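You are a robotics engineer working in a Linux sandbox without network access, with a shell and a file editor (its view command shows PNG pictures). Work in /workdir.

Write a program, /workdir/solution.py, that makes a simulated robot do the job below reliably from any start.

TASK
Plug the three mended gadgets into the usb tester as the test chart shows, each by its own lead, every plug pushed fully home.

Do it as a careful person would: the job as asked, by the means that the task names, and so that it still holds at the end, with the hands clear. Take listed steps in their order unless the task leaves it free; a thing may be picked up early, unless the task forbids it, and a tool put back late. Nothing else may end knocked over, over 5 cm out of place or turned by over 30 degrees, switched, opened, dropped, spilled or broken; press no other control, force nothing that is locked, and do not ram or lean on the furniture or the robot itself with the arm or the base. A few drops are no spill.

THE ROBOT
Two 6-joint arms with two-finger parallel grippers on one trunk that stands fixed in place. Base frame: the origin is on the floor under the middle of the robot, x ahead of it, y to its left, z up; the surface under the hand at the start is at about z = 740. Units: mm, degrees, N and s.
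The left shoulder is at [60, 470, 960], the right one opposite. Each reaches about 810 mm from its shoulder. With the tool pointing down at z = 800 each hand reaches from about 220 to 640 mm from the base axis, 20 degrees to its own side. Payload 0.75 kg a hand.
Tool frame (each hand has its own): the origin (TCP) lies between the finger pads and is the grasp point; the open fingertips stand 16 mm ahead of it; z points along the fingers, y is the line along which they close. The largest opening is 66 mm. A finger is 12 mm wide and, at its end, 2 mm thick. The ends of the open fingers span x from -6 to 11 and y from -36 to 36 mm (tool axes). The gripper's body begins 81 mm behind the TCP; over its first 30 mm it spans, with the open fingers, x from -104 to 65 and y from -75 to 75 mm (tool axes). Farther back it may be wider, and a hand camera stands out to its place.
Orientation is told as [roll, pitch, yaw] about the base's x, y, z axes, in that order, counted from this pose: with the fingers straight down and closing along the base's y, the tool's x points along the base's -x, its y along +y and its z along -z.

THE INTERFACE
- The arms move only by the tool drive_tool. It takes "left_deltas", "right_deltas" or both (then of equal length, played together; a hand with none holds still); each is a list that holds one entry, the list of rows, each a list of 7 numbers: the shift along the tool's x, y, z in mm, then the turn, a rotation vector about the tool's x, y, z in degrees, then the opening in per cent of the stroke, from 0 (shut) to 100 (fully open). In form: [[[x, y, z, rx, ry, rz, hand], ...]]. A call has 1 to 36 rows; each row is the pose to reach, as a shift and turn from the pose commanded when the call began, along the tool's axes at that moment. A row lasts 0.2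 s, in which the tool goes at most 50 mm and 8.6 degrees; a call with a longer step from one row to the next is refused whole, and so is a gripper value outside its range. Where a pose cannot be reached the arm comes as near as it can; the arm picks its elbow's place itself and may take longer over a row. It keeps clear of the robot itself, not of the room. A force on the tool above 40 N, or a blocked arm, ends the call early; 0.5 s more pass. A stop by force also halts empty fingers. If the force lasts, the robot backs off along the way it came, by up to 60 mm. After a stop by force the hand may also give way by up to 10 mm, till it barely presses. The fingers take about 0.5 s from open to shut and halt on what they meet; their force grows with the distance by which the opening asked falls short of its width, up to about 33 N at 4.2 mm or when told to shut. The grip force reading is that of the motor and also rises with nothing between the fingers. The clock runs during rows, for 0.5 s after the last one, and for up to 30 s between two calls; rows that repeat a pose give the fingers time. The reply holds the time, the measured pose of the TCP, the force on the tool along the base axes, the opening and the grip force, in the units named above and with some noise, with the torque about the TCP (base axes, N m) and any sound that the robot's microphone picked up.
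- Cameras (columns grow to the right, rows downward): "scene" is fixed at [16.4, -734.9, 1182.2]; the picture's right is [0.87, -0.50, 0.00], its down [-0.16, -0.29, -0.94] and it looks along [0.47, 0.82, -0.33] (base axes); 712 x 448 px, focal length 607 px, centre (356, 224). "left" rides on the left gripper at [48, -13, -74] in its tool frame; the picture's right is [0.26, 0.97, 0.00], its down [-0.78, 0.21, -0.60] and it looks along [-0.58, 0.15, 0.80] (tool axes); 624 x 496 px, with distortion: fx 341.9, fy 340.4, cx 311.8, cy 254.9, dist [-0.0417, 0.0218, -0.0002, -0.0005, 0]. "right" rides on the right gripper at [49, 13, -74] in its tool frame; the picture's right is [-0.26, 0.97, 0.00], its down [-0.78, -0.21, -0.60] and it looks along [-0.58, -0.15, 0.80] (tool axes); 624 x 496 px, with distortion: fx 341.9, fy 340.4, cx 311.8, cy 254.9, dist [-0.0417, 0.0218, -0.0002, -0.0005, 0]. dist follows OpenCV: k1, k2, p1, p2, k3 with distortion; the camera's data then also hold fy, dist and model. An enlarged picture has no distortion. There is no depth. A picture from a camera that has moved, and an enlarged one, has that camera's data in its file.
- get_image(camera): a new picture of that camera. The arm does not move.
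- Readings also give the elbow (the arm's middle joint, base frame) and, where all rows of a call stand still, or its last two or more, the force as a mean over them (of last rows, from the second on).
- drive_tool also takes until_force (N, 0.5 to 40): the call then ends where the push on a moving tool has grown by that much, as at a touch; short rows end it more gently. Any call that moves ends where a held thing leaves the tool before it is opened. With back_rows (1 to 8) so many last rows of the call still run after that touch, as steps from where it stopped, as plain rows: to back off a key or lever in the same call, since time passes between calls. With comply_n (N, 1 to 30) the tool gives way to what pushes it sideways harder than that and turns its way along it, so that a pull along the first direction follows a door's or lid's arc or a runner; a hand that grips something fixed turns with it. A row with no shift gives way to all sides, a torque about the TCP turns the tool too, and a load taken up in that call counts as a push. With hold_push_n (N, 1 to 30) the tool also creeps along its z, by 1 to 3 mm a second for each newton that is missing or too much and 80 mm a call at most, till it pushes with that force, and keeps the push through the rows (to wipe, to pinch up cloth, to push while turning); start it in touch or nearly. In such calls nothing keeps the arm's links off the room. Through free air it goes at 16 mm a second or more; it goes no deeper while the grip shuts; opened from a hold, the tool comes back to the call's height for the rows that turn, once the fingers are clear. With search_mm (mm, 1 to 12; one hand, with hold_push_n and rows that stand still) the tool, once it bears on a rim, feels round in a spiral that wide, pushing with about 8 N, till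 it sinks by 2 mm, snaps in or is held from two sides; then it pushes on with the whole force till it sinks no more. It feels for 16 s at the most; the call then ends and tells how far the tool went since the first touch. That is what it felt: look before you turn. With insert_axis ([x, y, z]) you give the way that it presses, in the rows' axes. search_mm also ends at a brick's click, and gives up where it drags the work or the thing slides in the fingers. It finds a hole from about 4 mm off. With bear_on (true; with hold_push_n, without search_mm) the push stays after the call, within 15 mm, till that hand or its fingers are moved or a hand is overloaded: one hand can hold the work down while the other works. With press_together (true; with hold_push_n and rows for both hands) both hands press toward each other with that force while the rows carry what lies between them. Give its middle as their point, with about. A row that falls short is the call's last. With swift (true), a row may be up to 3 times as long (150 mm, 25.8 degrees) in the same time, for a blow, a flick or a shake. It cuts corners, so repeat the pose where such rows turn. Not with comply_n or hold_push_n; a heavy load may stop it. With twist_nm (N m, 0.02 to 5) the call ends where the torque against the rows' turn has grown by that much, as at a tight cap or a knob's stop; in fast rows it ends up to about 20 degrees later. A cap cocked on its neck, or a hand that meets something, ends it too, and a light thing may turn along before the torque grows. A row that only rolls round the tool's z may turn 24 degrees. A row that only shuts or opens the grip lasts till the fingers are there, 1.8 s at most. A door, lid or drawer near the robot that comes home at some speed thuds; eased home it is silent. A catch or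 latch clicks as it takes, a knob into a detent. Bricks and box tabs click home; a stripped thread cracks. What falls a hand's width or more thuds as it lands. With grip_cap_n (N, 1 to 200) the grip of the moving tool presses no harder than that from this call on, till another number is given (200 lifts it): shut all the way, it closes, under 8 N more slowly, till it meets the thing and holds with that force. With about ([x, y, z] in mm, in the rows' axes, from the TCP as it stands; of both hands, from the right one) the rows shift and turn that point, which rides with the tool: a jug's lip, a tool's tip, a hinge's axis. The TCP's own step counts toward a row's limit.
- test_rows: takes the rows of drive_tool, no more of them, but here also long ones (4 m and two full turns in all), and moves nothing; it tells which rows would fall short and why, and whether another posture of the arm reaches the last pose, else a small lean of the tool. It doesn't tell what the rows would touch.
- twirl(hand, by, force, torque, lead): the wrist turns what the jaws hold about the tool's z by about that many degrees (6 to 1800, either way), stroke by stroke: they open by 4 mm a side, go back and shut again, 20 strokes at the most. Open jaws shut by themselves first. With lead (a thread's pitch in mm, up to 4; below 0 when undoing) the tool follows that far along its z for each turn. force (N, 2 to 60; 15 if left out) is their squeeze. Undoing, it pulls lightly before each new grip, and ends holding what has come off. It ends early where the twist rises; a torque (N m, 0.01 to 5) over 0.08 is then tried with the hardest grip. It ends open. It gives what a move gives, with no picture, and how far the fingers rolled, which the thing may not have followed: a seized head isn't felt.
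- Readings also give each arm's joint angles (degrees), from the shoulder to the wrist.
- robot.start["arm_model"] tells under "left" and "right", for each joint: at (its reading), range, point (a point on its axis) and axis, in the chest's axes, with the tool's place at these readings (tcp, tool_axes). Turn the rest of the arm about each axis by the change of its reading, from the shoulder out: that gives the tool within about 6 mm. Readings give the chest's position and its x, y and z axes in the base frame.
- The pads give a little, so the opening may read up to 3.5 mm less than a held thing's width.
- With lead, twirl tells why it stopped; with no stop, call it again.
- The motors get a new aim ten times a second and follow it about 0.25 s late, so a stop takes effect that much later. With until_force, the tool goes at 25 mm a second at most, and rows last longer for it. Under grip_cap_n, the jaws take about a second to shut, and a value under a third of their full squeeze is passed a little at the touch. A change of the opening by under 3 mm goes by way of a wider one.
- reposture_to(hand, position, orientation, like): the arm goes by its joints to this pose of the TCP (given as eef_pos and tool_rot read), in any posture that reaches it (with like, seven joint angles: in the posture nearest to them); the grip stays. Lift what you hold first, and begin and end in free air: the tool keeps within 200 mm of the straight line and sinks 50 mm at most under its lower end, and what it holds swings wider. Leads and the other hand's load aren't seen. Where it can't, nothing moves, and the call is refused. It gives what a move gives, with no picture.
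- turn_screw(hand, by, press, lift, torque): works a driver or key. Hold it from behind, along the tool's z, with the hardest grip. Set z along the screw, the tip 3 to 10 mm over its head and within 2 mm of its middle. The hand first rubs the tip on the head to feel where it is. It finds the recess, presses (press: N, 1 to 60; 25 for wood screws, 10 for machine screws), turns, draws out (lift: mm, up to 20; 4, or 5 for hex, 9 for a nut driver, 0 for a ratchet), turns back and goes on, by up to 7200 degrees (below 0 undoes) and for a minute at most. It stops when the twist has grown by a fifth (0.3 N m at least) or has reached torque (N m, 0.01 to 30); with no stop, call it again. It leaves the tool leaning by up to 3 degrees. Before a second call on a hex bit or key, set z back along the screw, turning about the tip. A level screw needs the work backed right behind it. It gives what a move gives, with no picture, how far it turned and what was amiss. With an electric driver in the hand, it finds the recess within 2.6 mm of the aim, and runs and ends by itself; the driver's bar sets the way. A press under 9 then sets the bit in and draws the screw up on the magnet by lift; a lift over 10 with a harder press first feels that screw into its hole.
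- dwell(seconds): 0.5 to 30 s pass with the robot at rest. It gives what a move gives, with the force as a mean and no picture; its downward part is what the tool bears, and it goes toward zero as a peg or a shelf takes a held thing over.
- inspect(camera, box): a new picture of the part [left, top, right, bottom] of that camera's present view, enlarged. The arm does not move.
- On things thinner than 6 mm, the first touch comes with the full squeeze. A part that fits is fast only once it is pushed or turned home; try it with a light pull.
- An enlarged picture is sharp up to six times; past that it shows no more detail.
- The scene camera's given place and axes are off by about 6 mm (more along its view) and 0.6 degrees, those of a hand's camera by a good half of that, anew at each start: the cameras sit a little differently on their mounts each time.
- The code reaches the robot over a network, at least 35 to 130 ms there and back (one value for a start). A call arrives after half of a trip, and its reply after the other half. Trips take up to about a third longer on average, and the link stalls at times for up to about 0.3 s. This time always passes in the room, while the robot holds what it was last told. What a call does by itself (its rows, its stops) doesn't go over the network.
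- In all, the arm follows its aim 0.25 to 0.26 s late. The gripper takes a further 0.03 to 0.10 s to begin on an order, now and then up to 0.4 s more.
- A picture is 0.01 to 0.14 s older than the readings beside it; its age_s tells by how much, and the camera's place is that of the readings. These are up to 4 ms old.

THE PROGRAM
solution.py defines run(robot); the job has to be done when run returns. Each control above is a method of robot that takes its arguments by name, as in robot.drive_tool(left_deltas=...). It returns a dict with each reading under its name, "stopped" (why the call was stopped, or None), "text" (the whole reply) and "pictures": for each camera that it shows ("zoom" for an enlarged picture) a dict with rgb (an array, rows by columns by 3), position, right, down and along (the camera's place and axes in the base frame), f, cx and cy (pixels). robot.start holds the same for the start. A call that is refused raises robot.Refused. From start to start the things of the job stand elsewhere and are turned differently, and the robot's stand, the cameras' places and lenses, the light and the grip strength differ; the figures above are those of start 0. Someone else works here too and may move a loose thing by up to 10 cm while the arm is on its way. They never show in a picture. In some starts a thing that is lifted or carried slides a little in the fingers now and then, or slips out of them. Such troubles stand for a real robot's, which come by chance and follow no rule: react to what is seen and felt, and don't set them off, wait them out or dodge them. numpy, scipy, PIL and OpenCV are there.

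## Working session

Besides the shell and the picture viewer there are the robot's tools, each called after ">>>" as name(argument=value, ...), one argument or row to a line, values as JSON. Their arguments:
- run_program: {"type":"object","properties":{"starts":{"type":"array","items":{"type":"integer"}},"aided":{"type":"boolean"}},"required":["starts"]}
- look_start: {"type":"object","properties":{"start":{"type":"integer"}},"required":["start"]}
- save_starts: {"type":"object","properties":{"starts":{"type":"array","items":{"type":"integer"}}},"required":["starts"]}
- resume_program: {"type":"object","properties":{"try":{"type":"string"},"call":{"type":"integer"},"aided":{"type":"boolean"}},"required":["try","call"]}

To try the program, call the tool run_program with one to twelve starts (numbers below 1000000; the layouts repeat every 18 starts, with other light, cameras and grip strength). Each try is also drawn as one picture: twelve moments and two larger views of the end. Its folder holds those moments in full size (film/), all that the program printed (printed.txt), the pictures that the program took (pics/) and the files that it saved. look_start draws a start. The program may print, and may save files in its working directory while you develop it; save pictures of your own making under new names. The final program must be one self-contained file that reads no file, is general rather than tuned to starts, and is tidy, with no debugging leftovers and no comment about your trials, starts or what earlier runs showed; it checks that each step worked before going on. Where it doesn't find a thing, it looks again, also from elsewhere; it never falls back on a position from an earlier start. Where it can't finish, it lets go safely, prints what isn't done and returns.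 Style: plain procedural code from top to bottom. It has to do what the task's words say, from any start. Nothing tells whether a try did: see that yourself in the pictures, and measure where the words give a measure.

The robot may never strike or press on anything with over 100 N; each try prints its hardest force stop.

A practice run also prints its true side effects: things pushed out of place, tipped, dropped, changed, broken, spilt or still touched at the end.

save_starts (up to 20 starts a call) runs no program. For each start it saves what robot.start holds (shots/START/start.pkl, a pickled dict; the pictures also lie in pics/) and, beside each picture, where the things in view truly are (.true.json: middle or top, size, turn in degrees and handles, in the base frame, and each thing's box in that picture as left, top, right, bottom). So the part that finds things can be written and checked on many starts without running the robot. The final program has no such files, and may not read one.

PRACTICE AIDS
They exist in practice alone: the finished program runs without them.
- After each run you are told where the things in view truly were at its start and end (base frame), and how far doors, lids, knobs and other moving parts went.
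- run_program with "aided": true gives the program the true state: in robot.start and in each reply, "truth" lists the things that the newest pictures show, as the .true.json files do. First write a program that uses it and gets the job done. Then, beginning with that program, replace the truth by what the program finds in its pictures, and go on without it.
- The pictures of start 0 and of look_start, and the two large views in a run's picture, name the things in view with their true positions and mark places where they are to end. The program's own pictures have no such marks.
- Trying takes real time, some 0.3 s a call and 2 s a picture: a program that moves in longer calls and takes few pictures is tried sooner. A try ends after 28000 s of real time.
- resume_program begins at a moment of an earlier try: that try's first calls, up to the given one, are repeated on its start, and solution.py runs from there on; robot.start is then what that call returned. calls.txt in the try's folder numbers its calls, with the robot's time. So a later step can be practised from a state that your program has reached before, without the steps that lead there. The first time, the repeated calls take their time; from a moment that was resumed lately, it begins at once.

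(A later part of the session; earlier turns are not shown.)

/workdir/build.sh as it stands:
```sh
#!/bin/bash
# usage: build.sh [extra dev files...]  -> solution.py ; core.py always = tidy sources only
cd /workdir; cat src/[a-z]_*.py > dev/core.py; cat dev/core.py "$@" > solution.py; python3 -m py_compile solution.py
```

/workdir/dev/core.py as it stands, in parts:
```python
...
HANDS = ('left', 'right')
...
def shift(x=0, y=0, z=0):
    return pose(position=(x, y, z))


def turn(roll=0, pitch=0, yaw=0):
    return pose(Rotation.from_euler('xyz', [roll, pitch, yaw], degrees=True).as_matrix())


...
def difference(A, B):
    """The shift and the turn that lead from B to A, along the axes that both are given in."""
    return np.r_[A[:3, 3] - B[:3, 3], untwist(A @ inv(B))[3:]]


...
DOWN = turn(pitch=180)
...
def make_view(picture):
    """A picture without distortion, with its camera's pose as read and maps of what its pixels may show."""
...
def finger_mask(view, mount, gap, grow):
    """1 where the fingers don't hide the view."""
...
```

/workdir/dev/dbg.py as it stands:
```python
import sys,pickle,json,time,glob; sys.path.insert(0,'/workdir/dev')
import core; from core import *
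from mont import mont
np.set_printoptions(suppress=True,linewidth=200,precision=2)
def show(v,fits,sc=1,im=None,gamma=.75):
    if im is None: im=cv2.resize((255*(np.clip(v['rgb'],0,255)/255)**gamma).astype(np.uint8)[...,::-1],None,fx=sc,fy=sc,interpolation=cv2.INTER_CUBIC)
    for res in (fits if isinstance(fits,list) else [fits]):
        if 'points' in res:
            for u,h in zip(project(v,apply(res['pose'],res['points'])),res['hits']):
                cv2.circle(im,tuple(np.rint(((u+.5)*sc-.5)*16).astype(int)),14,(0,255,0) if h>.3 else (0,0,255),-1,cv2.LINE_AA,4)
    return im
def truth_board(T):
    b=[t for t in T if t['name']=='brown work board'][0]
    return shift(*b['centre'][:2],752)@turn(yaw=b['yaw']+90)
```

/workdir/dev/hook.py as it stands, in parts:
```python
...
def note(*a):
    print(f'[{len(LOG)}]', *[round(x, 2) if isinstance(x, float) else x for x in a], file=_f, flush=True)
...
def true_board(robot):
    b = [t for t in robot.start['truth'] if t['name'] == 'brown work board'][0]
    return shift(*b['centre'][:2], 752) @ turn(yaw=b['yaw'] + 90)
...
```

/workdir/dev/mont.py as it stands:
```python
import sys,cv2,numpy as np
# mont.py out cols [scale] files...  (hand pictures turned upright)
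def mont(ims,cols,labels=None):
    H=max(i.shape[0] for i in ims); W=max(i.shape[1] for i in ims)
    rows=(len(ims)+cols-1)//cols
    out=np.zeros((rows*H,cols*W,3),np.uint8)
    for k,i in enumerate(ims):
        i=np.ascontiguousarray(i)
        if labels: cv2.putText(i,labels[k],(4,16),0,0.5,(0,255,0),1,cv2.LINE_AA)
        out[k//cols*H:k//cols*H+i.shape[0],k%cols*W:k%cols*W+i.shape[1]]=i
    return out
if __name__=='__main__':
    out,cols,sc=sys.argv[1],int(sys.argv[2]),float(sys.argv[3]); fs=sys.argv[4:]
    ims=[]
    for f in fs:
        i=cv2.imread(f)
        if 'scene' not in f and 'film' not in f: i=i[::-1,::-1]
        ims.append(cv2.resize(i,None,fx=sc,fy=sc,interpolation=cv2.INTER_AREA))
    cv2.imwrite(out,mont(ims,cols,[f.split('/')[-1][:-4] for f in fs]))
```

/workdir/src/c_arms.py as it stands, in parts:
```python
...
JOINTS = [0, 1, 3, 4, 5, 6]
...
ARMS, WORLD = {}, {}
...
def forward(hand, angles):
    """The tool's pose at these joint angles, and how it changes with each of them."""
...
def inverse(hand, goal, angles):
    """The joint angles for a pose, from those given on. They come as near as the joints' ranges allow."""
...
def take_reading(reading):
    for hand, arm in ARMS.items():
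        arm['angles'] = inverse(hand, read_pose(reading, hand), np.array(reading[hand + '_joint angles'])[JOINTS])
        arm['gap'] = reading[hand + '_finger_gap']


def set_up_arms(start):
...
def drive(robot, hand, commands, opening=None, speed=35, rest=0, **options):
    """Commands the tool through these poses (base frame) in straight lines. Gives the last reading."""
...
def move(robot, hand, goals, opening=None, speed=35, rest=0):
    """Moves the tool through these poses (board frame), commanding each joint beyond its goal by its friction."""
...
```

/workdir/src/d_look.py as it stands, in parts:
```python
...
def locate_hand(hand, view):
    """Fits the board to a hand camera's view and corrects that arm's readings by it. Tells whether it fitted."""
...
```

```bash
cd /workdir; cat runs/005_start1/log.txt | cut -c1-260; ls runs/005_start1/pics | grep png
```

```text
[0] left True [ 2.45 -2.2   1.96  0.8  -3.51  2.91]
[0] right True [ 0.31  0.09 -0.65 -0.44  0.49 -0.18]
[3] mount True 0.8970414
[4] above at [-36.45 199.33  47.63   0.15 -29.28  89.92] miss [-1.45 -1.11 -1.62 -0.72  0.13 -0.  ] F [0.1, -0.2, 2.3] gap 36.0 0.1 t 13.4
[5] looked at [-36.08 200.36  46.5    0.17 -29.13  90.57] miss [-1.08 -0.08 -2.75 -0.87  0.14  0.65] F [0.1, -0.2, 2.3] gap 36.0 0.1 t 13.4
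[5] plug [-35.9  207.03   5.38   0.02   0.1   89.62] 0.7347265 [0.28 0.1  0.19 0.3  0.29 0.45] {'name': 'black usb plug', 'centre': [419.0, 209.0, 757.0], 'size': [16.0, 11.0, 47.0], 'yaw': -1.0, 'tilt': 90, 'foot_top_z': [752.0, 763.0]}
[6] low at [-36.24 200.39  24.7    0.   -30.1   89.46] miss [-0.3  -1.11 -0.43  0.2  -0.03 -0.17] F [0.8, -0.9, 1.3] gap 36.0 0.0 t 15.1
[7] looked at [-35.19 202.3   24.74  -0.01 -30.14  89.52] miss [ 0.75  0.8  -0.4   0.24 -0.03 -0.11] F [0.8, -0.9, 1.3] gap 36.0 0.0 t 15.1
[7] plug [-35.89 207.47   5.23   0.03   0.24  89.31] 0.5834894 [0.34 0.13 0.18 0.3  0.28 0.53]
[8] grasp at [-38.35 199.31  18.04   0.17 -29.61  88.96] miss [-2.4  -2.66 -0.97 -0.14  0.12 -0.26] F [1.0, 0.7, 1.9] gap 36.0 0.1 t 16.5
[9] grasp at [-36.27 201.48  17.66   0.35 -29.52  89.08] miss [-0.33 -0.5  -1.35 -0.23  0.28 -0.06] F [1.6, -0.3, -3.5] gap 36.0 0.2 t 17.5
[10] grasp at [-35.21 202.39  19.7   -0.14 -29.81  88.94] miss [ 0.74  0.42  0.69  0.05 -0.15 -0.44] F [6.6, -5.5, -4.3] gap 36.0 0.0 t 18.3
[11] shut at [-36.1  202.43  20.15  -0.03 -30.01  89.14] miss [-0.16  0.45  1.14  0.25 -0.06 -0.19] F [5.2, -5.5, 0.4] gap 15.0 31.0 t 19.8
[12] looked at [-35.12 205.13  20.74  -0.19 -29.97  89.21] miss [ 0.83  3.16  1.73  0.22 -0.19 -0.19] F [5.2, -5.5, 0.4] gap 15.0 31.0 t 19.8
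[12] plug [-35.34 207.73   5.2    0.     0.31  89.35] 0.6047137 [0.33 0.24 0.19 0.3  0.29 0.88]
[12] in hand [-2.96  0.3  -1.79  0.17  0.28  0.23]
[14] lifted at [-37.01 202.64  55.11   0.28 -30.08  88.77] miss  F [0.4, -0.3, -3.6] gap 15.0 30.7 t 21.9
[15] lifted in hand [-2.5   0.6  -2.11  0.37  0.39  0.44] 0.7200916 [0.64 0.2  0.45 0.89 0.91 0.67]
[15]    plug vs socket [-77.56 146.09   7.46   0.27   0.29  89.25] {'name': 'black usb plug', 'centre': [418.0, 209.0, 793.0], 'size': [16.0, 11.0, 47.0], 'yaw': -1.0, 'tilt': 90, 'foot_top_z': [788.0, 799.0]}
[17] standoff at [ 12.1   65.81  46.79   0.38 -29.98  -0.2 ] miss [-1.22  4.01 -2.19  0.5   0.3   0.22] F [-5.1, 6.2, 1.6] gap 15.0 30.7 t 27.2
[18] looked at [ 13.44  69.36  47.95   1.08 -30.68  -0.36] miss [ 0.12  7.56 -1.03  1.09 -0.41  0.42] F [-5.1, 6.2, 1.6] gap 15.0 30.7 t 27.2
[18] standoff in hand [-2.78  0.23 -1.92  0.03  0.68  0.07] 0.5308133 [0.67 0.24 0.47 0.91 0.97 0.71]
[18]    plug vs socket [-24.78   7.88  -1.01   1.09  -0.41   0.41] {'name': 'black usb plug', 'centre': [468.0, 72.0, 785.0], 'size': [16.0, 11.0, 47.0], 'yaw': -90.0, 'tilt': 91, 'foot_top_z': [779.0, 791.0]}
[19] standoff at [ 14.05  62.91  49.04   0.02 -30.15   0.2 ] miss [0.72 1.1  0.07 0.19 0.13 0.45] F [-5.2, 6.3, 2.3] gap 15.0 31.1 t 28.7
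[20] standoff at [ 14.17  60.91  50.3   -0.19 -30.36  -0.39] miss [ 0.84 -0.9   1.32  0.   -0.08 -0.25] F [5.6, -7.2, -4.1] gap 15.0 31.6 t 29.7
[21] standoff at [ 13.66  60.62  50.4   -0.29 -30.35  -0.28] miss [ 0.33 -1.19  1.42 -0.09 -0.07 -0.2 ] F [3.8, -4.4, -3.0] gap 15.0 31.3 t 30.5
[22] looked at [ 14.4   60.14  50.96  -0.38 -30.47  -0.21] miss [ 1.08 -1.66  1.99 -0.16 -0.19 -0.16] F [3.8, -4.4, -3.0] gap 15.0 31.3 t 30.5
[22] standoff in hand [-2.96  0.14 -1.78 -0.05  0.76 -0.1 ] 0.5455766 [0.67 0.23 0.46 0.91 0.95 0.7 ]
[22]    plug vs socket [-23.87  -1.71   1.99  -0.16  -0.19  -0.16] {'name': 'black usb plug', 'centre': [469.0, 62.0, 788.0], 'size': [16.0, 11.0, 47.0], 'yaw': -90.0, 'tilt': 90, 'foot_top_z': [782.0, 794.0]}
[24] near at [ 25.66  62.15  48.27  -0.35 -30.11   0.29] miss [-1.16  0.35 -0.71 -0.13  0.17  0.35] F [-6.1, 6.3, 1.2] gap 15.0 30.9 t 32.8
[25] near at [ 27.88  60.97  48.68   0.06 -30.26  -0.22] miss [ 1.05 -0.83 -0.3   0.22  0.01  0.05] F [-6.0, 7.4, 1.9] gap 15.0 31.0 t 33.5
[26] near at [ 26.57  61.22  48.49  -0.15 -30.25  -0.31] miss [-0.26 -0.58 -0.49  0.04  0.03 -0.15] F [6.5, -7.8, -3.4] gap 15.0 31.3 t 34.5
[27] looked at [ 27.21  61.73  48.64  -0.27 -30.24  -0.24] miss [ 0.39 -0.08 -0.34 -0.06  0.04 -0.15] F [6.5, -7.8, -3.4] gap 15.0 31.3 t 34.5
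[27] near in hand [-2.67  0.43 -1.3   0.46 -2.2   0.02] 0.39348686 [0.67 0.23 0.46 0.94 1.08 0.74]
[27]    plug vs socket [-11.12  -0.1   -0.34  -0.06   0.04  -0.15] {'name': 'black usb plug', 'centre': [481.0, 64.0, 786.0], 'size': [16.0, 11.0, 47.0], 'yaw': -90.0, 'tilt': 90, 'foot_top_z': [780.0, 791.0]}
[28] near at [ 24.82  63.68  47.57  -0.2  -30.07   0.  ] miss [-2.    1.87 -1.41 -0.    0.21  0.14] F [7.3, -8.2, -3.4] gap 15.0 30.9 t 36.0
[29] near at [ 24.85  64.67  48.01   0.1  -30.08  -0.01] miss [-1.97  2.87 -0.97  0.26  0.2   0.28] F [-3.0, 4.0, 1.3] gap 15.0 31.1 t 37.0
[31] push at [ 26.44  63.42  49.04   0.43 -30.04  -0.32] miss [-11.89   1.62   0.06   0.54   0.24   0.13] F [-4.5, 7.1, 0.8] gap 15.0 30.9 t 37.8
[32] push at [ 27.2   61.78  49.08   0.43 -30.06  -0.52] miss [-11.12  -0.02   0.1    0.54   0.21  -0.07] F [-6.2, 7.5, 1.2] gap 15.0 31.4 t 38.5
[33] push at [ 28.3   59.92  48.52   0.54 -30.09  -0.72] miss [-10.02  -1.88  -0.46   0.64   0.18  -0.21] F [-6.0, 6.9, 1.8] gap 15.0 30.4 t 39.3
[34] push at [ 29.44  59.    48.68   0.56 -29.93  -0.82] miss [-8.88 -2.8  -0.3   0.66  0.34 -0.3 ] F [-8.3, 7.3, 1.3] gap 15.0 30.8 t 40.1
[35] pushed in hand [-2.78  0.48 -1.36  0.25 -1.68  0.01] 0.35930037 [0.68 0.22 0.46 0.94 1.05 0.73]
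[35]    plug vs socket [-8.68 -2.25  0.    0.63  0.33 -0.28] {'name': 'black usb plug', 'centre': [484.0, 62.0, 786.0], 'size': [16.0, 11.0, 47.0], 'yaw': -91.0, 'tilt': 90, 'foot_top_z': [780.0, 792.0]}
[36] push at [ 29.04  58.53  47.49   0.69 -29.74  -0.91] miss [-9.28 -3.27 -1.49  0.77  0.53 -0.33] F [-10.1, 8.6, 3.0] gap 15.0 31.1 t 41.5
[37] push at [ 29.26  58.32  47.19   1.01 -29.59  -1.12] miss [-9.06 -3.49 -1.79  1.05  0.68 -0.38] F [-13.2, 11.0, 5.1] gap 15.0 30.8 t 42.2
[38] push at [ 30.19  57.68  46.33   1.14 -29.42  -1.23] miss [-8.14 -4.12 -2.65  1.16  0.85 -0.43] F [-15.2, 12.5, 5.7] gap 15.0 31.0 t 43.0
[39] push at [ 30.47  57.36  46.13   1.47 -29.17  -1.34] miss [-7.86 -4.44 -2.85  1.46  1.09 -0.38] F [-18.1, 15.6, 7.5] gap 15.0 30.3 t 44.0
[40] pushed in hand [-2.66  0.5  -1.4   0.36 -1.89 -0.03] 0.3645246 [0.68 0.23 0.47 0.93 1.06 0.75]
[40]    plug vs socket [-7.93 -3.65 -2.31  1.36  1.1  -0.46] {'name': 'black usb plug', 'centre': [484.0, 60.0, 784.0], 'size': [16.0, 11.0, 47.0], 'yaw': -91.0, 'tilt': 89, 'foot_top_z': [778.0, 790.0]}
[42] open at [ 29.55  59.19  45.39   1.56 -28.87  -1.19] miss [-8.78 -2.61 -3.59  1.55  1.39 -0.19] F [-1.3, 1.6, 0.4] gap 23.8 0.1 t 47.8
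[45] {'name': 'black usb plug', 'centre': [484.0, 70.0, 767.0], 'size': [16.0, 11.0, 47.0], 'yaw': -116.0, 'tilt': 100, 'foot_top_z': [757.0, 777.0]} {'name': 'usb tester', 'centre': [548.0, 63.0, 787.0], 'size': [170.0, 80.0, 70.0], 'yaw': -90.0, 'tilt': 0, '
000_left.png
000_right.png
000_scene.png
004_left.png
007_left.png
009_left.png
015_left.png
016_zoom.png
018_left.png
019_zoom.png
022_left.png
026_left.png
027_zoom.png
032_left.png
035_scene.png
040_left.png
046_left.png
047_zoom.png
051_left.png
052_zoom.png
```

```bash
cd /workdir/runs/005_start1/pics; python3 /workdir/dev/mont.py /workdir/v/a.png 3 0.8 009_left.png 015_left.png 016_zoom.png 026_left.png 027_zoom.png 047_zoom.png; head -20 ../calls.txt | cut -c1-150
```

```text
1 6.0 s drive_tool
2 8.8 s drive_tool
3 8.8 s get_image
4 13.4 s drive_tool
5 13.5 s get_image
6 15.1 s drive_tool
7 15.1 s get_image
8 16.5 s drive_tool
9 17.5 s drive_tool
10 18.3 s drive_tool
11 19.8 s drive_tool
12 19.9 s get_image
13 20.5 s inspect
14 21.9 s drive_tool
15 21.9 s get_image
16 22.6 s inspect
17 27.2 s drive_tool
18 27.3 s get_image
19 28.7 s drive_tool
20 29.7 s drive_tool
```

View /workdir/v/a.png

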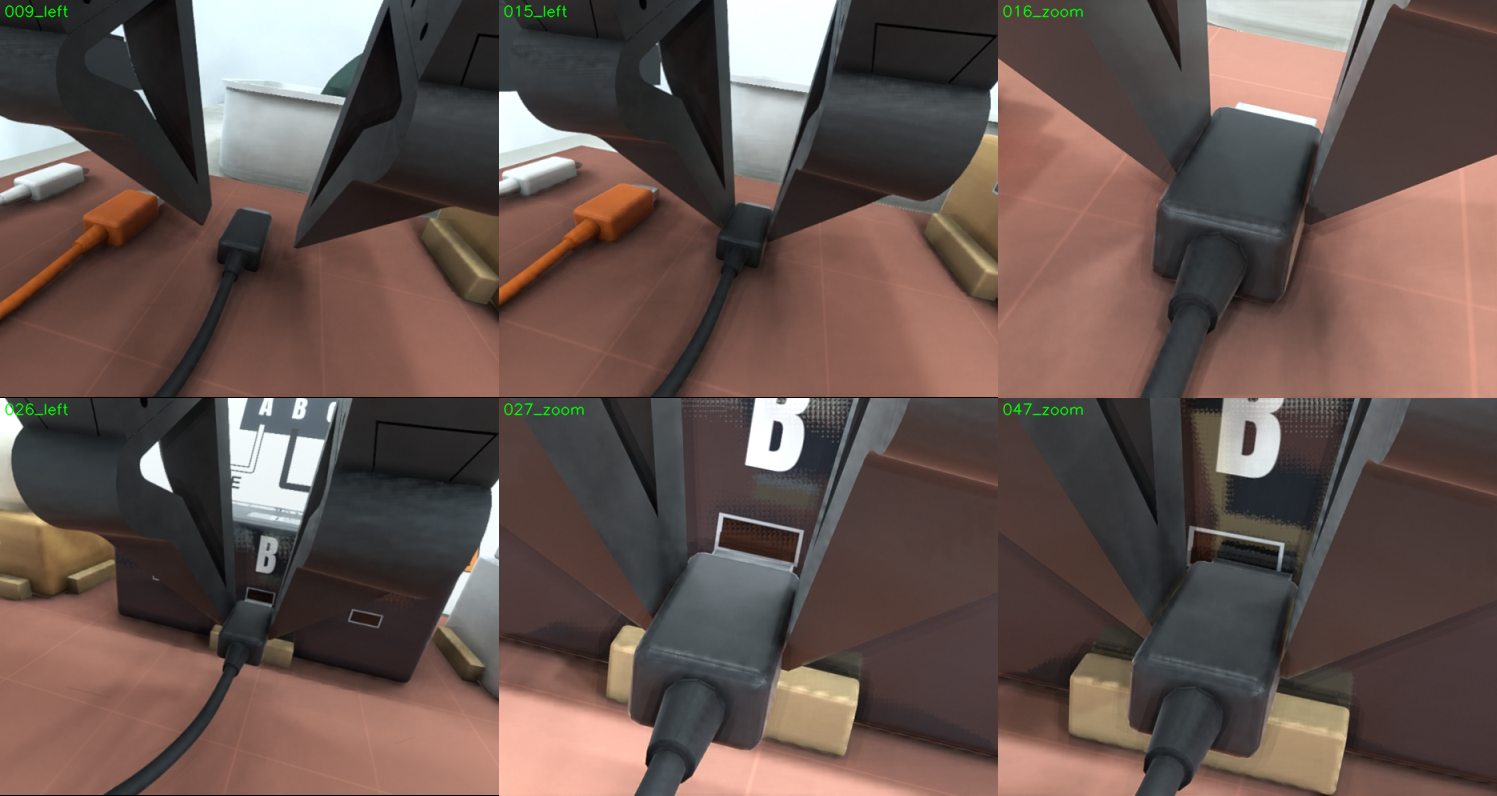

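```bash
cd /workdir && cat >> dev/dbg.py <<'EOF'
from PIL import Image
def load(run):
    run='/workdir/runs/'+run if not run.startswith('/') else run
    D=pickle.load(open(run+'/log.pkl','rb'))
    files=sorted(f for f in glob.glob(run+'/pics/*.png') if not f.split('/')[-1].startswith('000'))
    k=0
    for name,kw,r,st in D['log']:
        for cam,p in r['pictures'].items():
            assert files[k].endswith(cam+'.png'),(files[k],cam); p['file']=files[k]; k+=1
    return D['start'],D['log']
def view_of(p):
    return make_view(dict(p,rgb=np.array(Image.open(p['file']).convert('RGB'))))
def restore(st):
    import copy
    ARMS.clear(); ARMS.update(copy.deepcopy(st['arms'])); WORLD.clear(); WORLD.update(copy.deepcopy(st['world']))
EOF
cat > dev/u2.py <<'EOF'
from dbg import *
start,L=load(sys.argv[1]); h=sys.argv[2]
pc=None
for i,(name,kw,r,st) in enumerate(L[:-1]):
    if name!='drive_tool' or h+'_deltas' not in kw: continue
    restore(L[i+1][3]); a=ARMS[h]; q=a['angles']; c=inverse(h,a['command'],q)
    if pc is not None: print(i+1,'dc',c-pc,'dq',q-pq,'lag',c-q,len(kw[h+'_deltas'][0]),r['t'])
    pc,pq=c,q
print(q,forward(h,q)[1])
EOF
python3 dev/u2.py 005_start1 left
```

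```text
4 dc [ -0.99   9.8  -14.72 -21.33  26.86  97.31] dq [ -0.95   9.58 -14.18 -20.84  26.08  96.61] lag [-0.34  0.56  0.33 -0.64  0.13  0.34] 15 13.4
6 dc [ 0.71  2.2   0.6  -1.23 -2.44  0.43] dq [ 0.22  2.42  0.34 -1.36 -2.25  0.47] lag [ 0.15  0.34  0.59 -0.51 -0.06  0.3 ] 2 15.1
8 dc [ 0.    0.06  0.93  0.64 -1.43  0.02] dq [ 0.11  0.12  0.99  0.23 -1.55  0.05] lag [ 0.04  0.29  0.53 -0.09  0.05  0.27] 1 16.5
9 dc [-0.76 -1.44 -0.84 -0.63  0.13 -0.6 ] dq [-0.42  0.08 -0.12  0.08 -0.02 -0.3 ] lag [-0.29 -1.24 -0.18 -0.8   0.21 -0.03] 2 17.5
10 dc [ 0.49 -0.14  0.78 -0.29  0.14  0.57] dq [ 0.06 -0.3   0.26 -0.6  -0.06  0.05] lag [ 0.14 -1.08  0.34 -0.49  0.4   0.48] 1 18.3
11 dc [-0.  0. -0.  0.  0. -0.] dq [ 0.06  0.03 -0.1   0.07  0.36  0.19] lag [ 0.07 -1.11  0.44 -0.56  0.04  0.29] 4 19.8
14 dc [ 0.   -4.16 -0.22  0.57  3.69 -1.91] dq [ 0.03 -3.89 -0.02  0.35  3.77 -1.78] lag [ 0.04 -1.39  0.24 -0.35 -0.04  0.16] 3 21.9
17 dc [  6.87   2.04   0.95 -13.65 -38.12 -66.57] dq [  7.09   0.22   1.6  -13.73 -38.   -66.46] lag [-0.17  0.42 -0.41 -0.27 -0.16  0.06] 19 27.2
19 dc [ 0.43  0.46 -1.37  1.48 -0.1  -1.1 ] dq [ 0.04  0.58 -1.67  1.63  0.21 -1.06] lag [ 0.22  0.31 -0.11 -0.42 -0.47  0.02] 1 28.7
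20 dc [ 0.08 -1.81  0.75 -0.22 -0.52 -0.04] dq [ 0.06 -0.12  0.04 -0.06 -0.45 -0.45] lag [ 0.24 -1.39  0.61 -0.59 -0.53  0.43] 2 29.7
21 dc [ 0.02 -0.    0.27 -0.1  -0.07  0.46] dq [ 0.05 -0.05  0.07  0.01 -0.04  0.13] lag [ 0.21 -1.34  0.8  -0.7  -0.56  0.76] 1 30.5
24 dc [-1.63  3.23 -3.74  1.49  1.08 -2.63] dq [-1.2   1.53 -2.64  1.33  0.69 -1.91] lag [-0.22  0.35 -0.3  -0.53 -0.17  0.04] 3 32.8
25 dc [-0.05  0.05 -0.19 -0.28  0.   -0.39] dq [-0.03  0.42 -0.87 -0.01  0.46 -0.63] lag [-0.24 -0.02  0.38 -0.8  -0.63  0.29] 1 33.5
26 dc [ 0.   -1.74  1.1  -0.1  -0.4   0.72] dq [ 0.03 -0.28  0.6  -0.05 -0.49  0.1 ] lag [-0.26 -1.47  0.88 -0.85 -0.54  0.91] 2 34.5
28 dc [ 0.47 -0.01  0.   -0.05  0.57  0.11] dq [-0.   -0.28  0.61 -0.09 -0.1   0.45] lag [ 0.21 -1.2   0.27 -0.82  0.12  0.57] 1 36.0
29 dc [ 0.    1.46 -0.66  0.32  0.29 -0.62] dq [ 0.   -0.04 -0.02 -0.11  0.33  0.06] lag [ 0.2   0.29 -0.38 -0.39  0.08 -0.1 ] 2 37.0
31 dc [-0.21  0.3  -0.61  0.18  0.15 -0.43] dq [-0.02  0.33 -0.9   0.3   0.64 -0.72] lag [ 0.01  0.27 -0.08 -0.51 -0.4   0.19] 1 37.8
32 dc [-0.21  0.31 -0.61  0.18  0.15 -0.43] dq [ 0.03  0.26 -0.52  0.15  0.14 -0.35] lag [-0.23  0.31 -0.17 -0.48 -0.39  0.11] 1 38.5
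33 dc [-0.21  0.31 -0.62  0.18  0.16 -0.43] dq [ 0.04  0.45 -0.76  0.12  0.28 -0.34] lag [-0.48  0.18 -0.04 -0.42 -0.51  0.03] 1 39.3
34 dc [-0.2   0.32 -0.63  0.18  0.16 -0.43] dq [-0.08  0.26 -0.62  0.43  0.29 -0.6 ] lag [-0.6   0.23 -0.05 -0.67 -0.63  0.2 ] 1 40.1
36 dc [-0.2   0.32 -0.64  0.18  0.17 -0.43] dq [ 0.03  0.34 -0.5   0.27  0.28 -0.32] lag [-0.84  0.21 -0.2  -0.76 -0.74  0.09] 1 41.5
37 dc [-0.2   0.32 -0.65  0.19  0.17 -0.43] dq [ 0.01  0.23 -0.44  0.21  0.45 -0.41] lag [-1.05  0.31 -0.4  -0.78 -1.01  0.07] 1 42.2
38 dc [-0.2   0.33 -0.66  0.19  0.18 -0.43] dq [-0.06  0.36 -0.59  0.31  0.29 -0.45] lag [-1.2   0.28 -0.47 -0.9  -1.12  0.08] 1 43.0
39 dc [-0.2   0.33 -0.67  0.19  0.18 -0.43] dq [ 0.    0.29 -0.63  0.35  0.64 -0.47] lag [-1.4   0.32 -0.51 -1.07 -1.57  0.12] 1 44.0
42 dc [-0.  0. -0.  0.  0. -0.] dq [-0.05 -0.    0.08  0.24  0.22 -0.02] lag [-1.35  0.33 -0.59 -1.31 -1.79  0.14] 4 47.8
43 dc [ 2.84 -6.3   4.34  1.54  4.09  0.  ] dq [ 1.46 -4.47  2.47  0.59  2.79 -0.19] lag [ 0.04 -1.5   1.28 -0.36 -0.49  0.33] 2 48.8
[ 51.91  45.13  70.11 -30.89  54.49  65.62] [[-6.95 -1.45 -3.27 -2.3  -1.22 -0.  ]
 [-7.3   1.85  4.17 -1.01  3.25  0.  ]
 [-0.   -9.97 -5.53 -1.32 -0.36 -0.  ]
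 [ 0.    0.79  0.79 -0.56  0.81 -0.47]
 [ 0.    0.62  0.62  0.71  0.36 -0.08]
 [-1.    0.   -0.    0.43  0.46  0.88]]
```

```bash
cd /workdir && cat > dev/x2.py <<'EOF'
def trial(robot):
    set_up_arms(robot.start); WORLD['board'] = true_board(robot)
    for h in HANDS:
        v = make_view(robot.start['pictures'][h]); v['free'] = finger_mask(v, ARMS[h]['mount'], 66, 6); note(h, locate_hand(h, v), ARMS[h]['offset'])
    move(robot, 'right', [inv(WORLD['board']) @ shift(300, -380, 1000) @ DOWN])
    h = 'left'; a = ARMS[h]
    goal = shift(-20, 62, 60) @ turn(pitch=-30) @ DOWN
    move(robot, h, [shift(z=60) @ goal, goal], opening=22, rest=4)
    q0 = a['angles'].copy(); c0 = inverse(h, a['command'], q0); c = c0.copy(); T0 = time.time()
    def go(dc, rest=0, polls=0):
        c[:] += dc
        drive(robot, h, [forward(h, c)[0]], rest=rest); note('c', c - c0, 'q', a['angles'] - q0, 'lag', c - a['angles'], robot.last['t'])
        for k in range(polls):
            take_reading(robot.dwell(seconds=0.5 if k < 2 else 2)); note('   poll', 'lag', c - a['angles'], robot.last['t'])
    sg = np.array([1, 1, -1, 1, 1, -1.])
    go(sg * 2, 0, 4); go(sg * .5, 0, 4); go(sg * .2, 0, 3)
    for k in range(10): go(sg * .08, 3)
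    go(-sg * 3, 0, 4); go(-sg * .5, 0, 4); go(-sg * .2, 0, 3)
    for k in range(10): go(-sg * .08, 3)
    for k in range(12): go(sg * .16, 3)
    note('real', time.time() - T0, robot.last['t'])
EOF
./build.sh dev/hook.py dev/x2.py
```

```text
(no output)
```

>>> run_program(
  starts=[1],
  aided=true,
)

```text
start 1: the program ran to its end; ended at 96 s after 62 calls; force stops 0; side effects: none; picture: runs/006_start1/film.png
truly, at the start (base frame, mm): white lead middle [317.0, 24.0, 754.0]; white small plug middle [319.0, 219.0, 757.0], turned -1.0 degrees; white usb plug middle [315.0, -173.0, 757.0], turned 179.0 degrees; orange lead middle [366.0, -7.0, 754.0]; orange usb plug middle [369.0, 205.0, 757.0], turned -1.0 degrees; orange small plug middle [364.0, -217.0, 757.0], turned 179.0 degrees; black lead middle [416.0, 13.0, 754.0]; black usb plug middle [419.0, 209.0, 757.0], turned -1.0 degrees; black round plug middle [414.0, -184.0, 758.0], turned 179.0 degrees; blue battery pack middle [544.0, -225.0, 778.0], turned -91.0 degrees; pocket bug zapper middle [545.0, -104.0, 804.0], turned -91.0 degrees; folded blue shirt middle [391.0, -425.0, 771.0], turned -89.0 degrees; folded blue shirt middle [390.0, -433.0, 750.0], turned -91.0 degrees; brown work board middle [451.0, 2.0, 752.0], turned -91.0 degrees; usb tester middle [547.0, 63.0, 787.0], turned -91.0 degrees; wooden night light middle [544.0, 229.0, 806.0], turned -91.0 degrees
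truly, at the end (base frame, mm): white lead middle [317.0, 24.0, 754.0]; white small plug middle [319.0, 219.0, 757.0], turned -1.0 degrees; white usb plug middle [315.0, -173.0, 757.0], turned 179.0 degrees; orange lead middle [366.0, -7.0, 754.0]; orange usb plug middle [369.0, 205.0, 757.0], turned -1.0 degrees; orange small plug middle [364.0, -217.0, 757.0], turned 179.0 degrees; black lead middle [416.0, 13.0, 754.0]; black usb plug middle [419.0, 209.0, 757.0], turned -1.0 degrees; black round plug middle [414.0, -184.0, 758.0], turned 179.0 degrees; brown work board middle [451.0, 2.0, 752.0], turned -91.0 degrees; usb tester middle [547.0, 63.0, 787.0], turned -91.0 degrees; wooden night light middle [544.0, 229.0, 806.0], turned -91.0 degrees; pocket bug zapper middle [545.0, -104.0, 804.0], turned -91.0 degrees; folded blue shirt middle [391.0, -425.0, 771.0], turned -89.0 degrees; folded blue shirt middle [390.0, -433.0, 750.0], turned -91.0 degrees; test chart middle [742.0, 40.0, 873.0], turned -91.0 degrees
```

```bash
cd /workdir; sed -E 's/ q \[[^]]*\]//' runs/006_start1/log.txt | cut -c1-150
```

```text
[0] left True [ 2.45 -2.2   1.96  0.8  -3.51  2.91]
[0] right True [ 0.31  0.09 -0.65 -0.44  0.49 -0.18]
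[3] c [ 2.  2. -2.  2.  2. -2.] lag [-0.08  0.1  -0.09  0.01 -0.21 -0.43] 9.6
[4]    poll lag [-0.11  0.02  0.05 -0.14 -0.3  -0.32] 10.8
[5]    poll lag [-0.08 -0.01  0.15 -0.18 -0.35 -0.24] 11.8
[6]    poll lag [-0.09 -0.06  0.26 -0.21 -0.39 -0.21] 14.4
[7]    poll lag [-0.1  -0.09  0.31 -0.22 -0.42 -0.2 ] 16.9
[8] c [ 2.5  2.5 -2.5  2.5  2.5 -2.5] lag [ 0.16  0.22 -0.21 -0.17  0.04 -0.2 ] 17.7
[9]    poll lag [ 0.16  0.21 -0.2  -0.29  0.11  0.08] 18.7
[10]    poll lag [ 0.15  0.2  -0.17 -0.3   0.09  0.08] 19.8
[11]    poll lag [ 0.15  0.15 -0.11 -0.34  0.18  0.12] 22.3
[12]    poll lag [ 0.13  0.11 -0.05 -0.35  0.15  0.11] 24.9
[13] c [ 2.7  2.7 -2.7  2.7  2.7 -2.7] lag [ 0.19  0.33 -0.25 -0.09  0.12 -0.15] 25.6
[14]    poll lag [ 0.17  0.36 -0.31 -0.07  0.19 -0.11] 26.7
[15]    poll lag [ 0.17  0.34 -0.28 -0.08  0.18 -0.11] 27.8
[16]    poll lag [ 0.14  0.31 -0.22 -0.09  0.14 -0.11] 30.3
[17] c [ 2.78  2.78 -2.78  2.78  2.78 -2.78] lag [ 0.09  0.33 -0.34  0.07  0.24 -0.22] 31.7
[18] c [ 2.86  2.86 -2.86  2.86  2.86 -2.86] lag [ 0.18  0.4  -0.43 -0.25  0.34  0.  ] 33.0
[19] c [ 2.94  2.94 -2.94  2.94  2.94 -2.94] lag [ 0.25  0.46 -0.45 -0.18  0.39 -0.07] 34.4
[20] c [ 3.02  3.02 -3.02  3.02  3.02 -3.02] lag [ 0.24  0.45 -0.42 -0.2   0.29 -0.13] 35.8
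[21] c [ 3.1  3.1 -3.1  3.1  3.1 -3.1] lag [ 0.28  0.44 -0.35 -0.15  0.3  -0.21] 37.1
[22] c [ 3.18  3.18 -3.18  3.18  3.18 -3.18] lag [ 0.3   0.53 -0.44 -0.07  0.4  -0.26] 38.5
[23] c [ 3.26  3.26 -3.26  3.26  3.26 -3.26] lag [ 0.2   0.2   0.14 -0.44 -0.13  0.33] 39.9
[24] c [ 3.34  3.34 -3.34  3.34  3.34 -3.34] lag [ 0.16  0.24  0.09 -0.35 -0.04  0.21] 41.2
[25] c [ 3.42  3.42 -3.42  3.42  3.42 -3.42] lag [ 0.11  0.1   0.19 -0.34 -0.12  0.06] 42.6
[26] c [ 3.5  3.5 -3.5  3.5  3.5 -3.5] lag [ 0.15  0.07  0.23 -0.15 -0.3  -0.03] 44.0
[27] c [ 0.5  0.5 -0.5  0.5  0.5 -0.5] lag [-0.07 -1.72  1.38 -1.06 -0.45  0.93] 44.7
[28]    poll lag [-0.06 -1.55  1.11 -0.88 -0.3   0.85] 45.8
[29]    poll lag [-0.07 -1.52  1.09 -0.88 -0.31  0.85] 46.8
[30]    poll lag [-0.08 -1.46  1.05 -0.89 -0.32  0.86] 49.4
[31]    poll lag [-0.08 -1.43  1.07 -0.92 -0.42  0.82] 51.9
[32] c [-0. -0.  0. -0. -0.  0.] lag [-0.4  -1.49  0.87 -0.57 -0.05  0.35] 52.7
[33]    poll lag [-0.36 -1.41  0.9  -0.63 -0.17  0.39] 53.8
[34]    poll lag [-0.35 -1.38  0.87 -0.63 -0.16  0.39] 54.8
[35]    poll lag [-0.35 -1.31  0.75 -0.48 -0.1   0.26] 57.4
[36]    poll lag [-0.29 -1.18  0.64 -0.52  0.01  0.35] 59.9
[37] c [-0.2 -0.2  0.2 -0.2 -0.2  0.2] lag [-0.38 -1.38  0.89 -0.75 -0.27  0.51] 60.8
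[38]    poll lag [-0.34 -1.36  0.89 -0.76 -0.27  0.57] 61.8
[39]    poll lag [-0.33 -1.34  0.87 -0.76 -0.27  0.57] 62.9
[40]    poll lag [-0.29 -1.26  0.74 -0.73 -0.21  0.56] 65.4
[41] c [-0.28 -0.28  0.28 -0.28 -0.28  0.28] lag [-0.33 -1.34  0.85 -0.82 -0.34  0.61] 66.8
[42] c [-0.36 -0.36  0.36 -0.36 -0.36  0.36] lag [-0.37 -1.3   0.76 -0.91 -0.26  0.71] 68.1
[43] c [-0.44 -0.44  0.44 -0.44 -0.44  0.44] lag [-0.45 -1.31  0.68 -0.42 -0.33  0.05] 69.5
[44] c [-0.52 -0.52  0.52 -0.52 -0.52  0.52] lag [-0.51 -1.35  0.67 -0.5  -0.26  0.13] 70.9
[45] c [-0.6 -0.6  0.6 -0.6 -0.6  0.6] lag [-0.42 -1.45  0.76 -0.47 -0.23  0.09] 72.2
[46] c [-0.68 -0.68  0.68 -0.68 -0.68  0.68] lag [-0.38 -1.47  0.77 -0.54 -0.28  0.18] 73.6
[47] c [-0.76 -0.76  0.76 -0.76 -0.76  0.76] lag [-0.36 -1.42  0.78 -0.69 -0.32  0.33] 75.0
[48] c [-0.84 -0.84  0.84 -0.84 -0.84  0.84] lag [-0.12 -1.38  0.68 -0.9   0.2   0.58] 76.3
[49] c [-0.92 -0.92  0.92 -0.92 -0.92  0.92] lag [-0.09 -1.26  0.53 -0.65  0.14  0.67] 77.7
[50] c [-1. -1.  1. -1. -1.  1.] lag [-0.18 -1.29  0.55 -0.58  0.09  0.62] 79.1
[51] c [-0.84 -0.84  0.84 -0.84 -0.84  0.84] lag [-0.03 -1.14  0.42 -0.4   0.13  0.45] 80.4
[52] c [-0.68 -0.68  0.68 -0.68 -0.68  0.68] lag [ 0.16 -0.88  0.1  -0.24  0.45  0.29] 81.8
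[53] c [-0.52 -0.52  0.52 -0.52 -0.52  0.52] lag [ 0.28 -0.72 -0.04 -0.08  0.48 -0.07] 83.2
[54] c [-0.36 -0.36  0.36 -0.36 -0.36  0.36] lag [ 0.26 -0.54 -0.16 -0.13  0.26 -0.02] 84.5
[55] c [-0.2 -0.2  0.2 -0.2 -0.2  0.2] lag [ 0.22 -0.38 -0.27  0.    0.38 -0.14] 85.9
[56] c [-0.04 -0.04  0.04 -0.04 -0.04  0.04] lag [ 0.35 -0.23 -0.35 -0.53  0.36  0.23] 87.3
[57] c [ 0.12  0.12 -0.12  0.12  0.12 -0.12] lag [ 0.28 -0.1  -0.2  -0.49  0.08  0.07] 88.6
[58] c [ 0.28  0.28 -0.28  0.28  0.28 -0.28] lag [ 0.27  0.04 -0.29 -0.36  0.21 -0.02] 90.0
[59] c [ 0.44  0.44 -0.44  0.44  0.44 -0.44] lag [ 0.17  0.06 -0.08 -0.23 -0.13 -0.1 ] 91.4
[60] c [ 0.6  0.6 -0.6  0.6  0.6 -0.6] lag [ 0.21  0.13 -0.12 -0.08 -0.01 -0.26] 92.8
[61] c [ 0.76  0.76 -0.76  0.76  0.76 -0.76] lag [ 0.22  0.09 -0.02 -0.44 -0.06  0.04] 94.1
[62] c [ 0.92  0.92 -0.92  0.92  0.92 -0.92] lag [ 0.22  0.12 -0.08 -0.23 -0.   -0.22] 95.5
[62] real 103.98 95.5
```

```bash
cd /workdir && cat > dev/u3.py <<'EOF'
from dbg import *
start,L=load(sys.argv[1]); h=sys.argv[2]
for i,(name,kw,r,st) in enumerate(L[:-1]):
    if not int(sys.argv[3])<=i+1<=int(sys.argv[4]): continue
    restore(L[i+1][3]); a=ARMS[h]; q=a['angles']; c=inverse(h,a['command'],q)
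    T,J=forward(h,q); F=np.array(r.get(h+'_mean force',r[h+'_contact_force'])); tau=J.T@np.r_[F/1000*57.3,r[h+'_wrist_torque']]
    print(i+1,(c-np.array(r[h+'_joint angles'])[JOINTS]).round(2),difference(T,a['command']).round(1),tau.round(2))
print(L[20][2]['text'][:900])
EOF
python3 dev/u3.py 006_start1 left 12 52
```

```text
12 [ 0.11  0.1  -0.07 -0.35  0.18  0.13] [ 0.2  0.1  0.3 -0.3  0.2  0.2] [-0.47  0.01  1.03  0.07  0.82  0.04]
13 [ 0.21  0.3  -0.27 -0.15  0.18 -0.07] [ 0.9  1.2  1.8 -0.3 -0.   0.3] [-0.9   0.17  1.51  0.12  1.05  0.02]
14 [ 0.21  0.3  -0.27 -0.15  0.18 -0.07] [ 0.7  1.1  1.8 -0.3 -0.   0.2] [-0.85 -0.14  1.23  0.03  0.98  0.02]
15 [ 0.21  0.3  -0.27 -0.15  0.18 -0.07] [ 0.7  1.   1.7 -0.3 -0.   0.2] [-0.61 -0.18  1.14  0.12  0.88  0.04]
16 [ 0.11  0.2  -0.17 -0.15  0.18 -0.07] [ 0.6  0.7  1.7 -0.3 -0.   0.2] [-0.6  -0.31  1.01  0.1   0.83  0.04]
17 [ 0.09  0.28 -0.25  0.03  0.26 -0.15] [ 0.4  0.7  1.5 -0.3 -0.1  0.1] [-0.7  -0.16  1.13  0.08  0.89 -0.01]
18 [ 0.17  0.26 -0.33 -0.29  0.34  0.07] [ 0.2  1.   1.4 -0.4  0.1  0.2] [-0.7   0.1   1.6   0.13  1.11  0.01]
19 [ 0.25  0.34 -0.41 -0.21  0.42 -0.01] [ 0.8  1.2  1.8 -0.5  0.   0.2] [-0.72  0.1   1.64  0.1   1.16  0.02]
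20 [ 0.23  0.32 -0.29 -0.23  0.3  -0.09] [ 0.8  1.4  1.9 -0.4  0.   0.3] [-0.81  0.3   2.16  0.18  1.47  0.02]
21 [ 0.21  0.4  -0.37 -0.15  0.38 -0.17] [ 1.4  1.3  2.2 -0.5 -0.   0.4] [-0.91  0.26  1.82  0.09  1.24 -0.01]
22 [ 0.29  0.48 -0.45 -0.07  0.46 -0.25] [ 1.6  1.4  2.7 -0.6 -0.1  0.4] [-0.62 -0.44  0.84 -0.02  0.85 -0.02]
23 [ 0.17  0.16  0.17 -0.49 -0.06  0.27] [ 1.1  0.2  2.  -0.2  0.2  0.2] [-0.74  0.15  1.68  0.14  1.26 -0.01]
24 [ 0.15  0.14  0.19 -0.41 -0.08  0.19] [ 1.  -0.1  2.2 -0.3  0.1  0.2] [-0.96  0.08  1.8   0.05  1.29 -0.05]
25 [ 0.13  0.12  0.11 -0.33 -0.    0.01] [ 0.7 -0.3  1.4 -0.3  0.1  0.3] [-0.67  0.04  1.75  0.13  1.27 -0.04]
26 [ 0.11  0.    0.23 -0.15 -0.22 -0.07] [ 1.3  0.5  1.6 -0.1 -0.   0.4] [-1.01  0.4   2.27  0.3   1.52  0.09]
27 [-0.09 -1.8   1.43 -1.05 -0.52  0.93] [ -1.3  -2.1 -10.5   0.6   1.1  -0.1] [ 0.59  0.27 -2.06 -0.2  -1.56 -0.03]
28 [-0.09 -1.6   1.23 -0.95 -0.42  0.83] [ -1.4  -1.6 -10.    0.6   1.   -0.2] [ 0.77  0.37 -2.02 -0.2  -1.53 -0.05]
29 [-0.09 -1.6   1.13 -0.95 -0.32  0.83] [-1.5 -1.6 -9.8  0.6  1.  -0.2] [ 0.83  0.37 -2.01 -0.12 -1.57  0.02]
30 [-0.09 -1.5   1.13 -0.95 -0.32  0.83] [-1.6 -1.5 -9.5  0.6  1.  -0.2] [ 0.66  0.48 -1.73 -0.13 -1.39 -0.03]
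31 [-0.09 -1.5   1.03 -0.95 -0.32  0.83] [-1.6 -1.4 -9.1  0.6  1.  -0.1] [ 0.58  0.48 -1.51 -0.12 -1.22 -0.04]
32 [-0.39 -1.5   0.93 -0.55 -0.12  0.33] [ -3.4  -3.5 -10.3   0.4   0.8  -0.3] [ 1.3   0.45 -2.16 -0.07 -1.74 -0.01]
33 [-0.39 -1.4   0.83 -0.55 -0.12  0.33] [-3.1 -3.2 -9.5  0.4  0.8 -0.2] [ 0.96  0.38 -1.98 -0.12 -1.56 -0.03]
34 [-0.39 -1.4   0.83 -0.55 -0.12  0.33] [-3.1 -3.1 -9.4  0.4  0.8 -0.2] [ 0.86  0.69 -1.64 -0.07 -1.41  0.02]
35 [-0.39 -1.3   0.73 -0.55 -0.12  0.33] [-3.  -2.8 -9.1  0.4  0.7 -0.2] [ 0.81  0.54 -1.68 -0.09 -1.4  -0.01]
36 [-0.29 -1.3   0.73 -0.55 -0.12  0.33] [-2.8 -2.6 -8.5  0.3  0.7 -0.3] [ 0.82  0.42 -1.54 -0.09 -1.26 -0.03]
37 [-0.39 -1.5   0.93 -0.75 -0.32  0.53] [-3.5 -3.1 -9.4  0.5  0.9 -0.3] [ 1.03  0.36 -1.83 -0.05 -1.45  0.05]
38 [-0.39 -1.4   0.83 -0.75 -0.22  0.53] [-3.2 -2.9 -9.2  0.5  0.9 -0.3] [ 0.93  0.44 -1.82 -0.12 -1.45  0.01]
39 [-0.39 -1.4   0.83 -0.75 -0.22  0.53] [-3.2 -2.8 -9.1  0.5  0.9 -0.3] [ 0.73  0.62 -1.67 -0.15 -1.37 -0.02]
40 [-0.29 -1.3   0.83 -0.75 -0.22  0.53] [-3.2 -2.3 -9.   0.5  0.9 -0.3] [ 0.8   0.61 -1.52 -0.06 -1.28  0.02]
41 [-0.37 -1.38  0.81 -0.83 -0.3   0.61] [-3.5 -2.5 -9.3  0.6  1.  -0.2] [ 0.9   0.54 -1.72 -0.03 -1.4   0.05]
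42 [-0.35 -1.46  0.89 -0.91 -0.38  0.69] [-4.1 -2.7 -9.5  0.6  1.  -0.3] [ 0.89  0.64 -1.65 -0.03 -1.41  0.04]
43 [-0.43 -1.34  0.67 -0.39 -0.26 -0.03] [-3.9 -2.5 -9.3  0.6  0.7 -0.1] [ 0.92  0.38 -1.99 -0.16 -1.55 -0.05]
44 [-0.51 -1.42  0.75 -0.47 -0.24  0.05] [-4.5 -3.  -9.9  0.6  0.8 -0.2] [ 0.88  0.5  -1.93 -0.17 -1.53 -0.03]
45 [-0.39 -1.5   0.73 -0.55 -0.22  0.13] [ -3.7  -2.7 -10.3   0.6   0.8  -0.1] [ 0.84  0.53 -1.59 -0.06 -1.3   0.01]
46 [-0.37 -1.48  0.81 -0.63 -0.3   0.21] [ -3.6  -2.2 -10.6   0.6   0.9  -0.1] [ 0.83  0.94 -1.3   0.   -1.28  0.03]
47 [-0.35 -1.56  0.89 -0.71 -0.38  0.29] [ -3.7  -2.3 -10.2   0.6   0.9  -0.1] [ 0.85  0.63 -1.57 -0.01 -1.31  0.05]
48 [-0.13 -1.44  0.67 -0.79  0.14  0.47] [ -2.5  -2.1 -10.6   0.2   1.   -0.2] [ 0.92  0.53 -1.82 -0.06 -1.46  0.04]
49 [-0.11 -1.32  0.55 -0.57  0.16  0.55] [-2.1 -1.1 -9.8  0.5  0.9 -0.4] [ 0.79  0.75 -1.45 -0.01 -1.36  0.03]
50 [-0.19 -1.4   0.53 -0.65  0.08  0.63] [ -2.6  -1.5 -10.    0.5   0.9  -0.4] [ 0.71  0.61 -1.51 -0.03 -1.28  0.03]
51 [-0.03 -1.14  0.37 -0.39  0.24  0.47] [-1.4 -0.3 -9.   0.5  0.7 -0.3] [ 0.41  0.53 -0.85 -0.02 -0.81  0.01]
52 [ 0.13 -0.98  0.21 -0.23  0.4   0.21] [-0.3  1.  -8.   0.3  0.6 -0.2] [ 0.54  0.4  -1.02 -0.15 -0.9  -0.05]
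t: 37.1
left_eef_pos: [427.7, 76.7, 779.3]
left_tool_rot: [8.7, -25.8, -5.7]
left_contact_force: [-4.1, 6.0, 2.0]
left_mean force: [-3.17, 5.97, 1.66]
left_wrist_torque: [-0.05, -0.05, -0.04]
left_finger_gap: 14.9
left_finger_force: 0.0
left_joint angles: [56.1, 45.1, 0.0, 80.0, -33.8, 50.1, 73.2]
left_elbow: [201.3, 257.8, 1129.4]
right_eef_pos: [295.3, -380.8, 996.5]
right_tool_rot: [1.3, -0.1, -0.6]
right_contact_force: [1.5, 1.6, 0.2]
right_mean force: [0.93, 0.87, 0.12]
right_wrist_torque: [-0.03, -0.02, -0.03]
right_finger_gap: 66.1
right_finger_force: 0.1
right_joint angles: [19.9, -19.3, 0.0, 122.1, 1.2, 76.7, 20.2]
right_elbow: [18.3, -487.2, 1264.1]
left joints allow a turn about the tool's z of: [240.0, -100.0]
chest position: [-0.1, -0.1, 959.7]
chest axes: [[1.0, 0.0, 0.0], [0.0, 1.0, 0.0], [0.0, 0.0, 1.0]]
```

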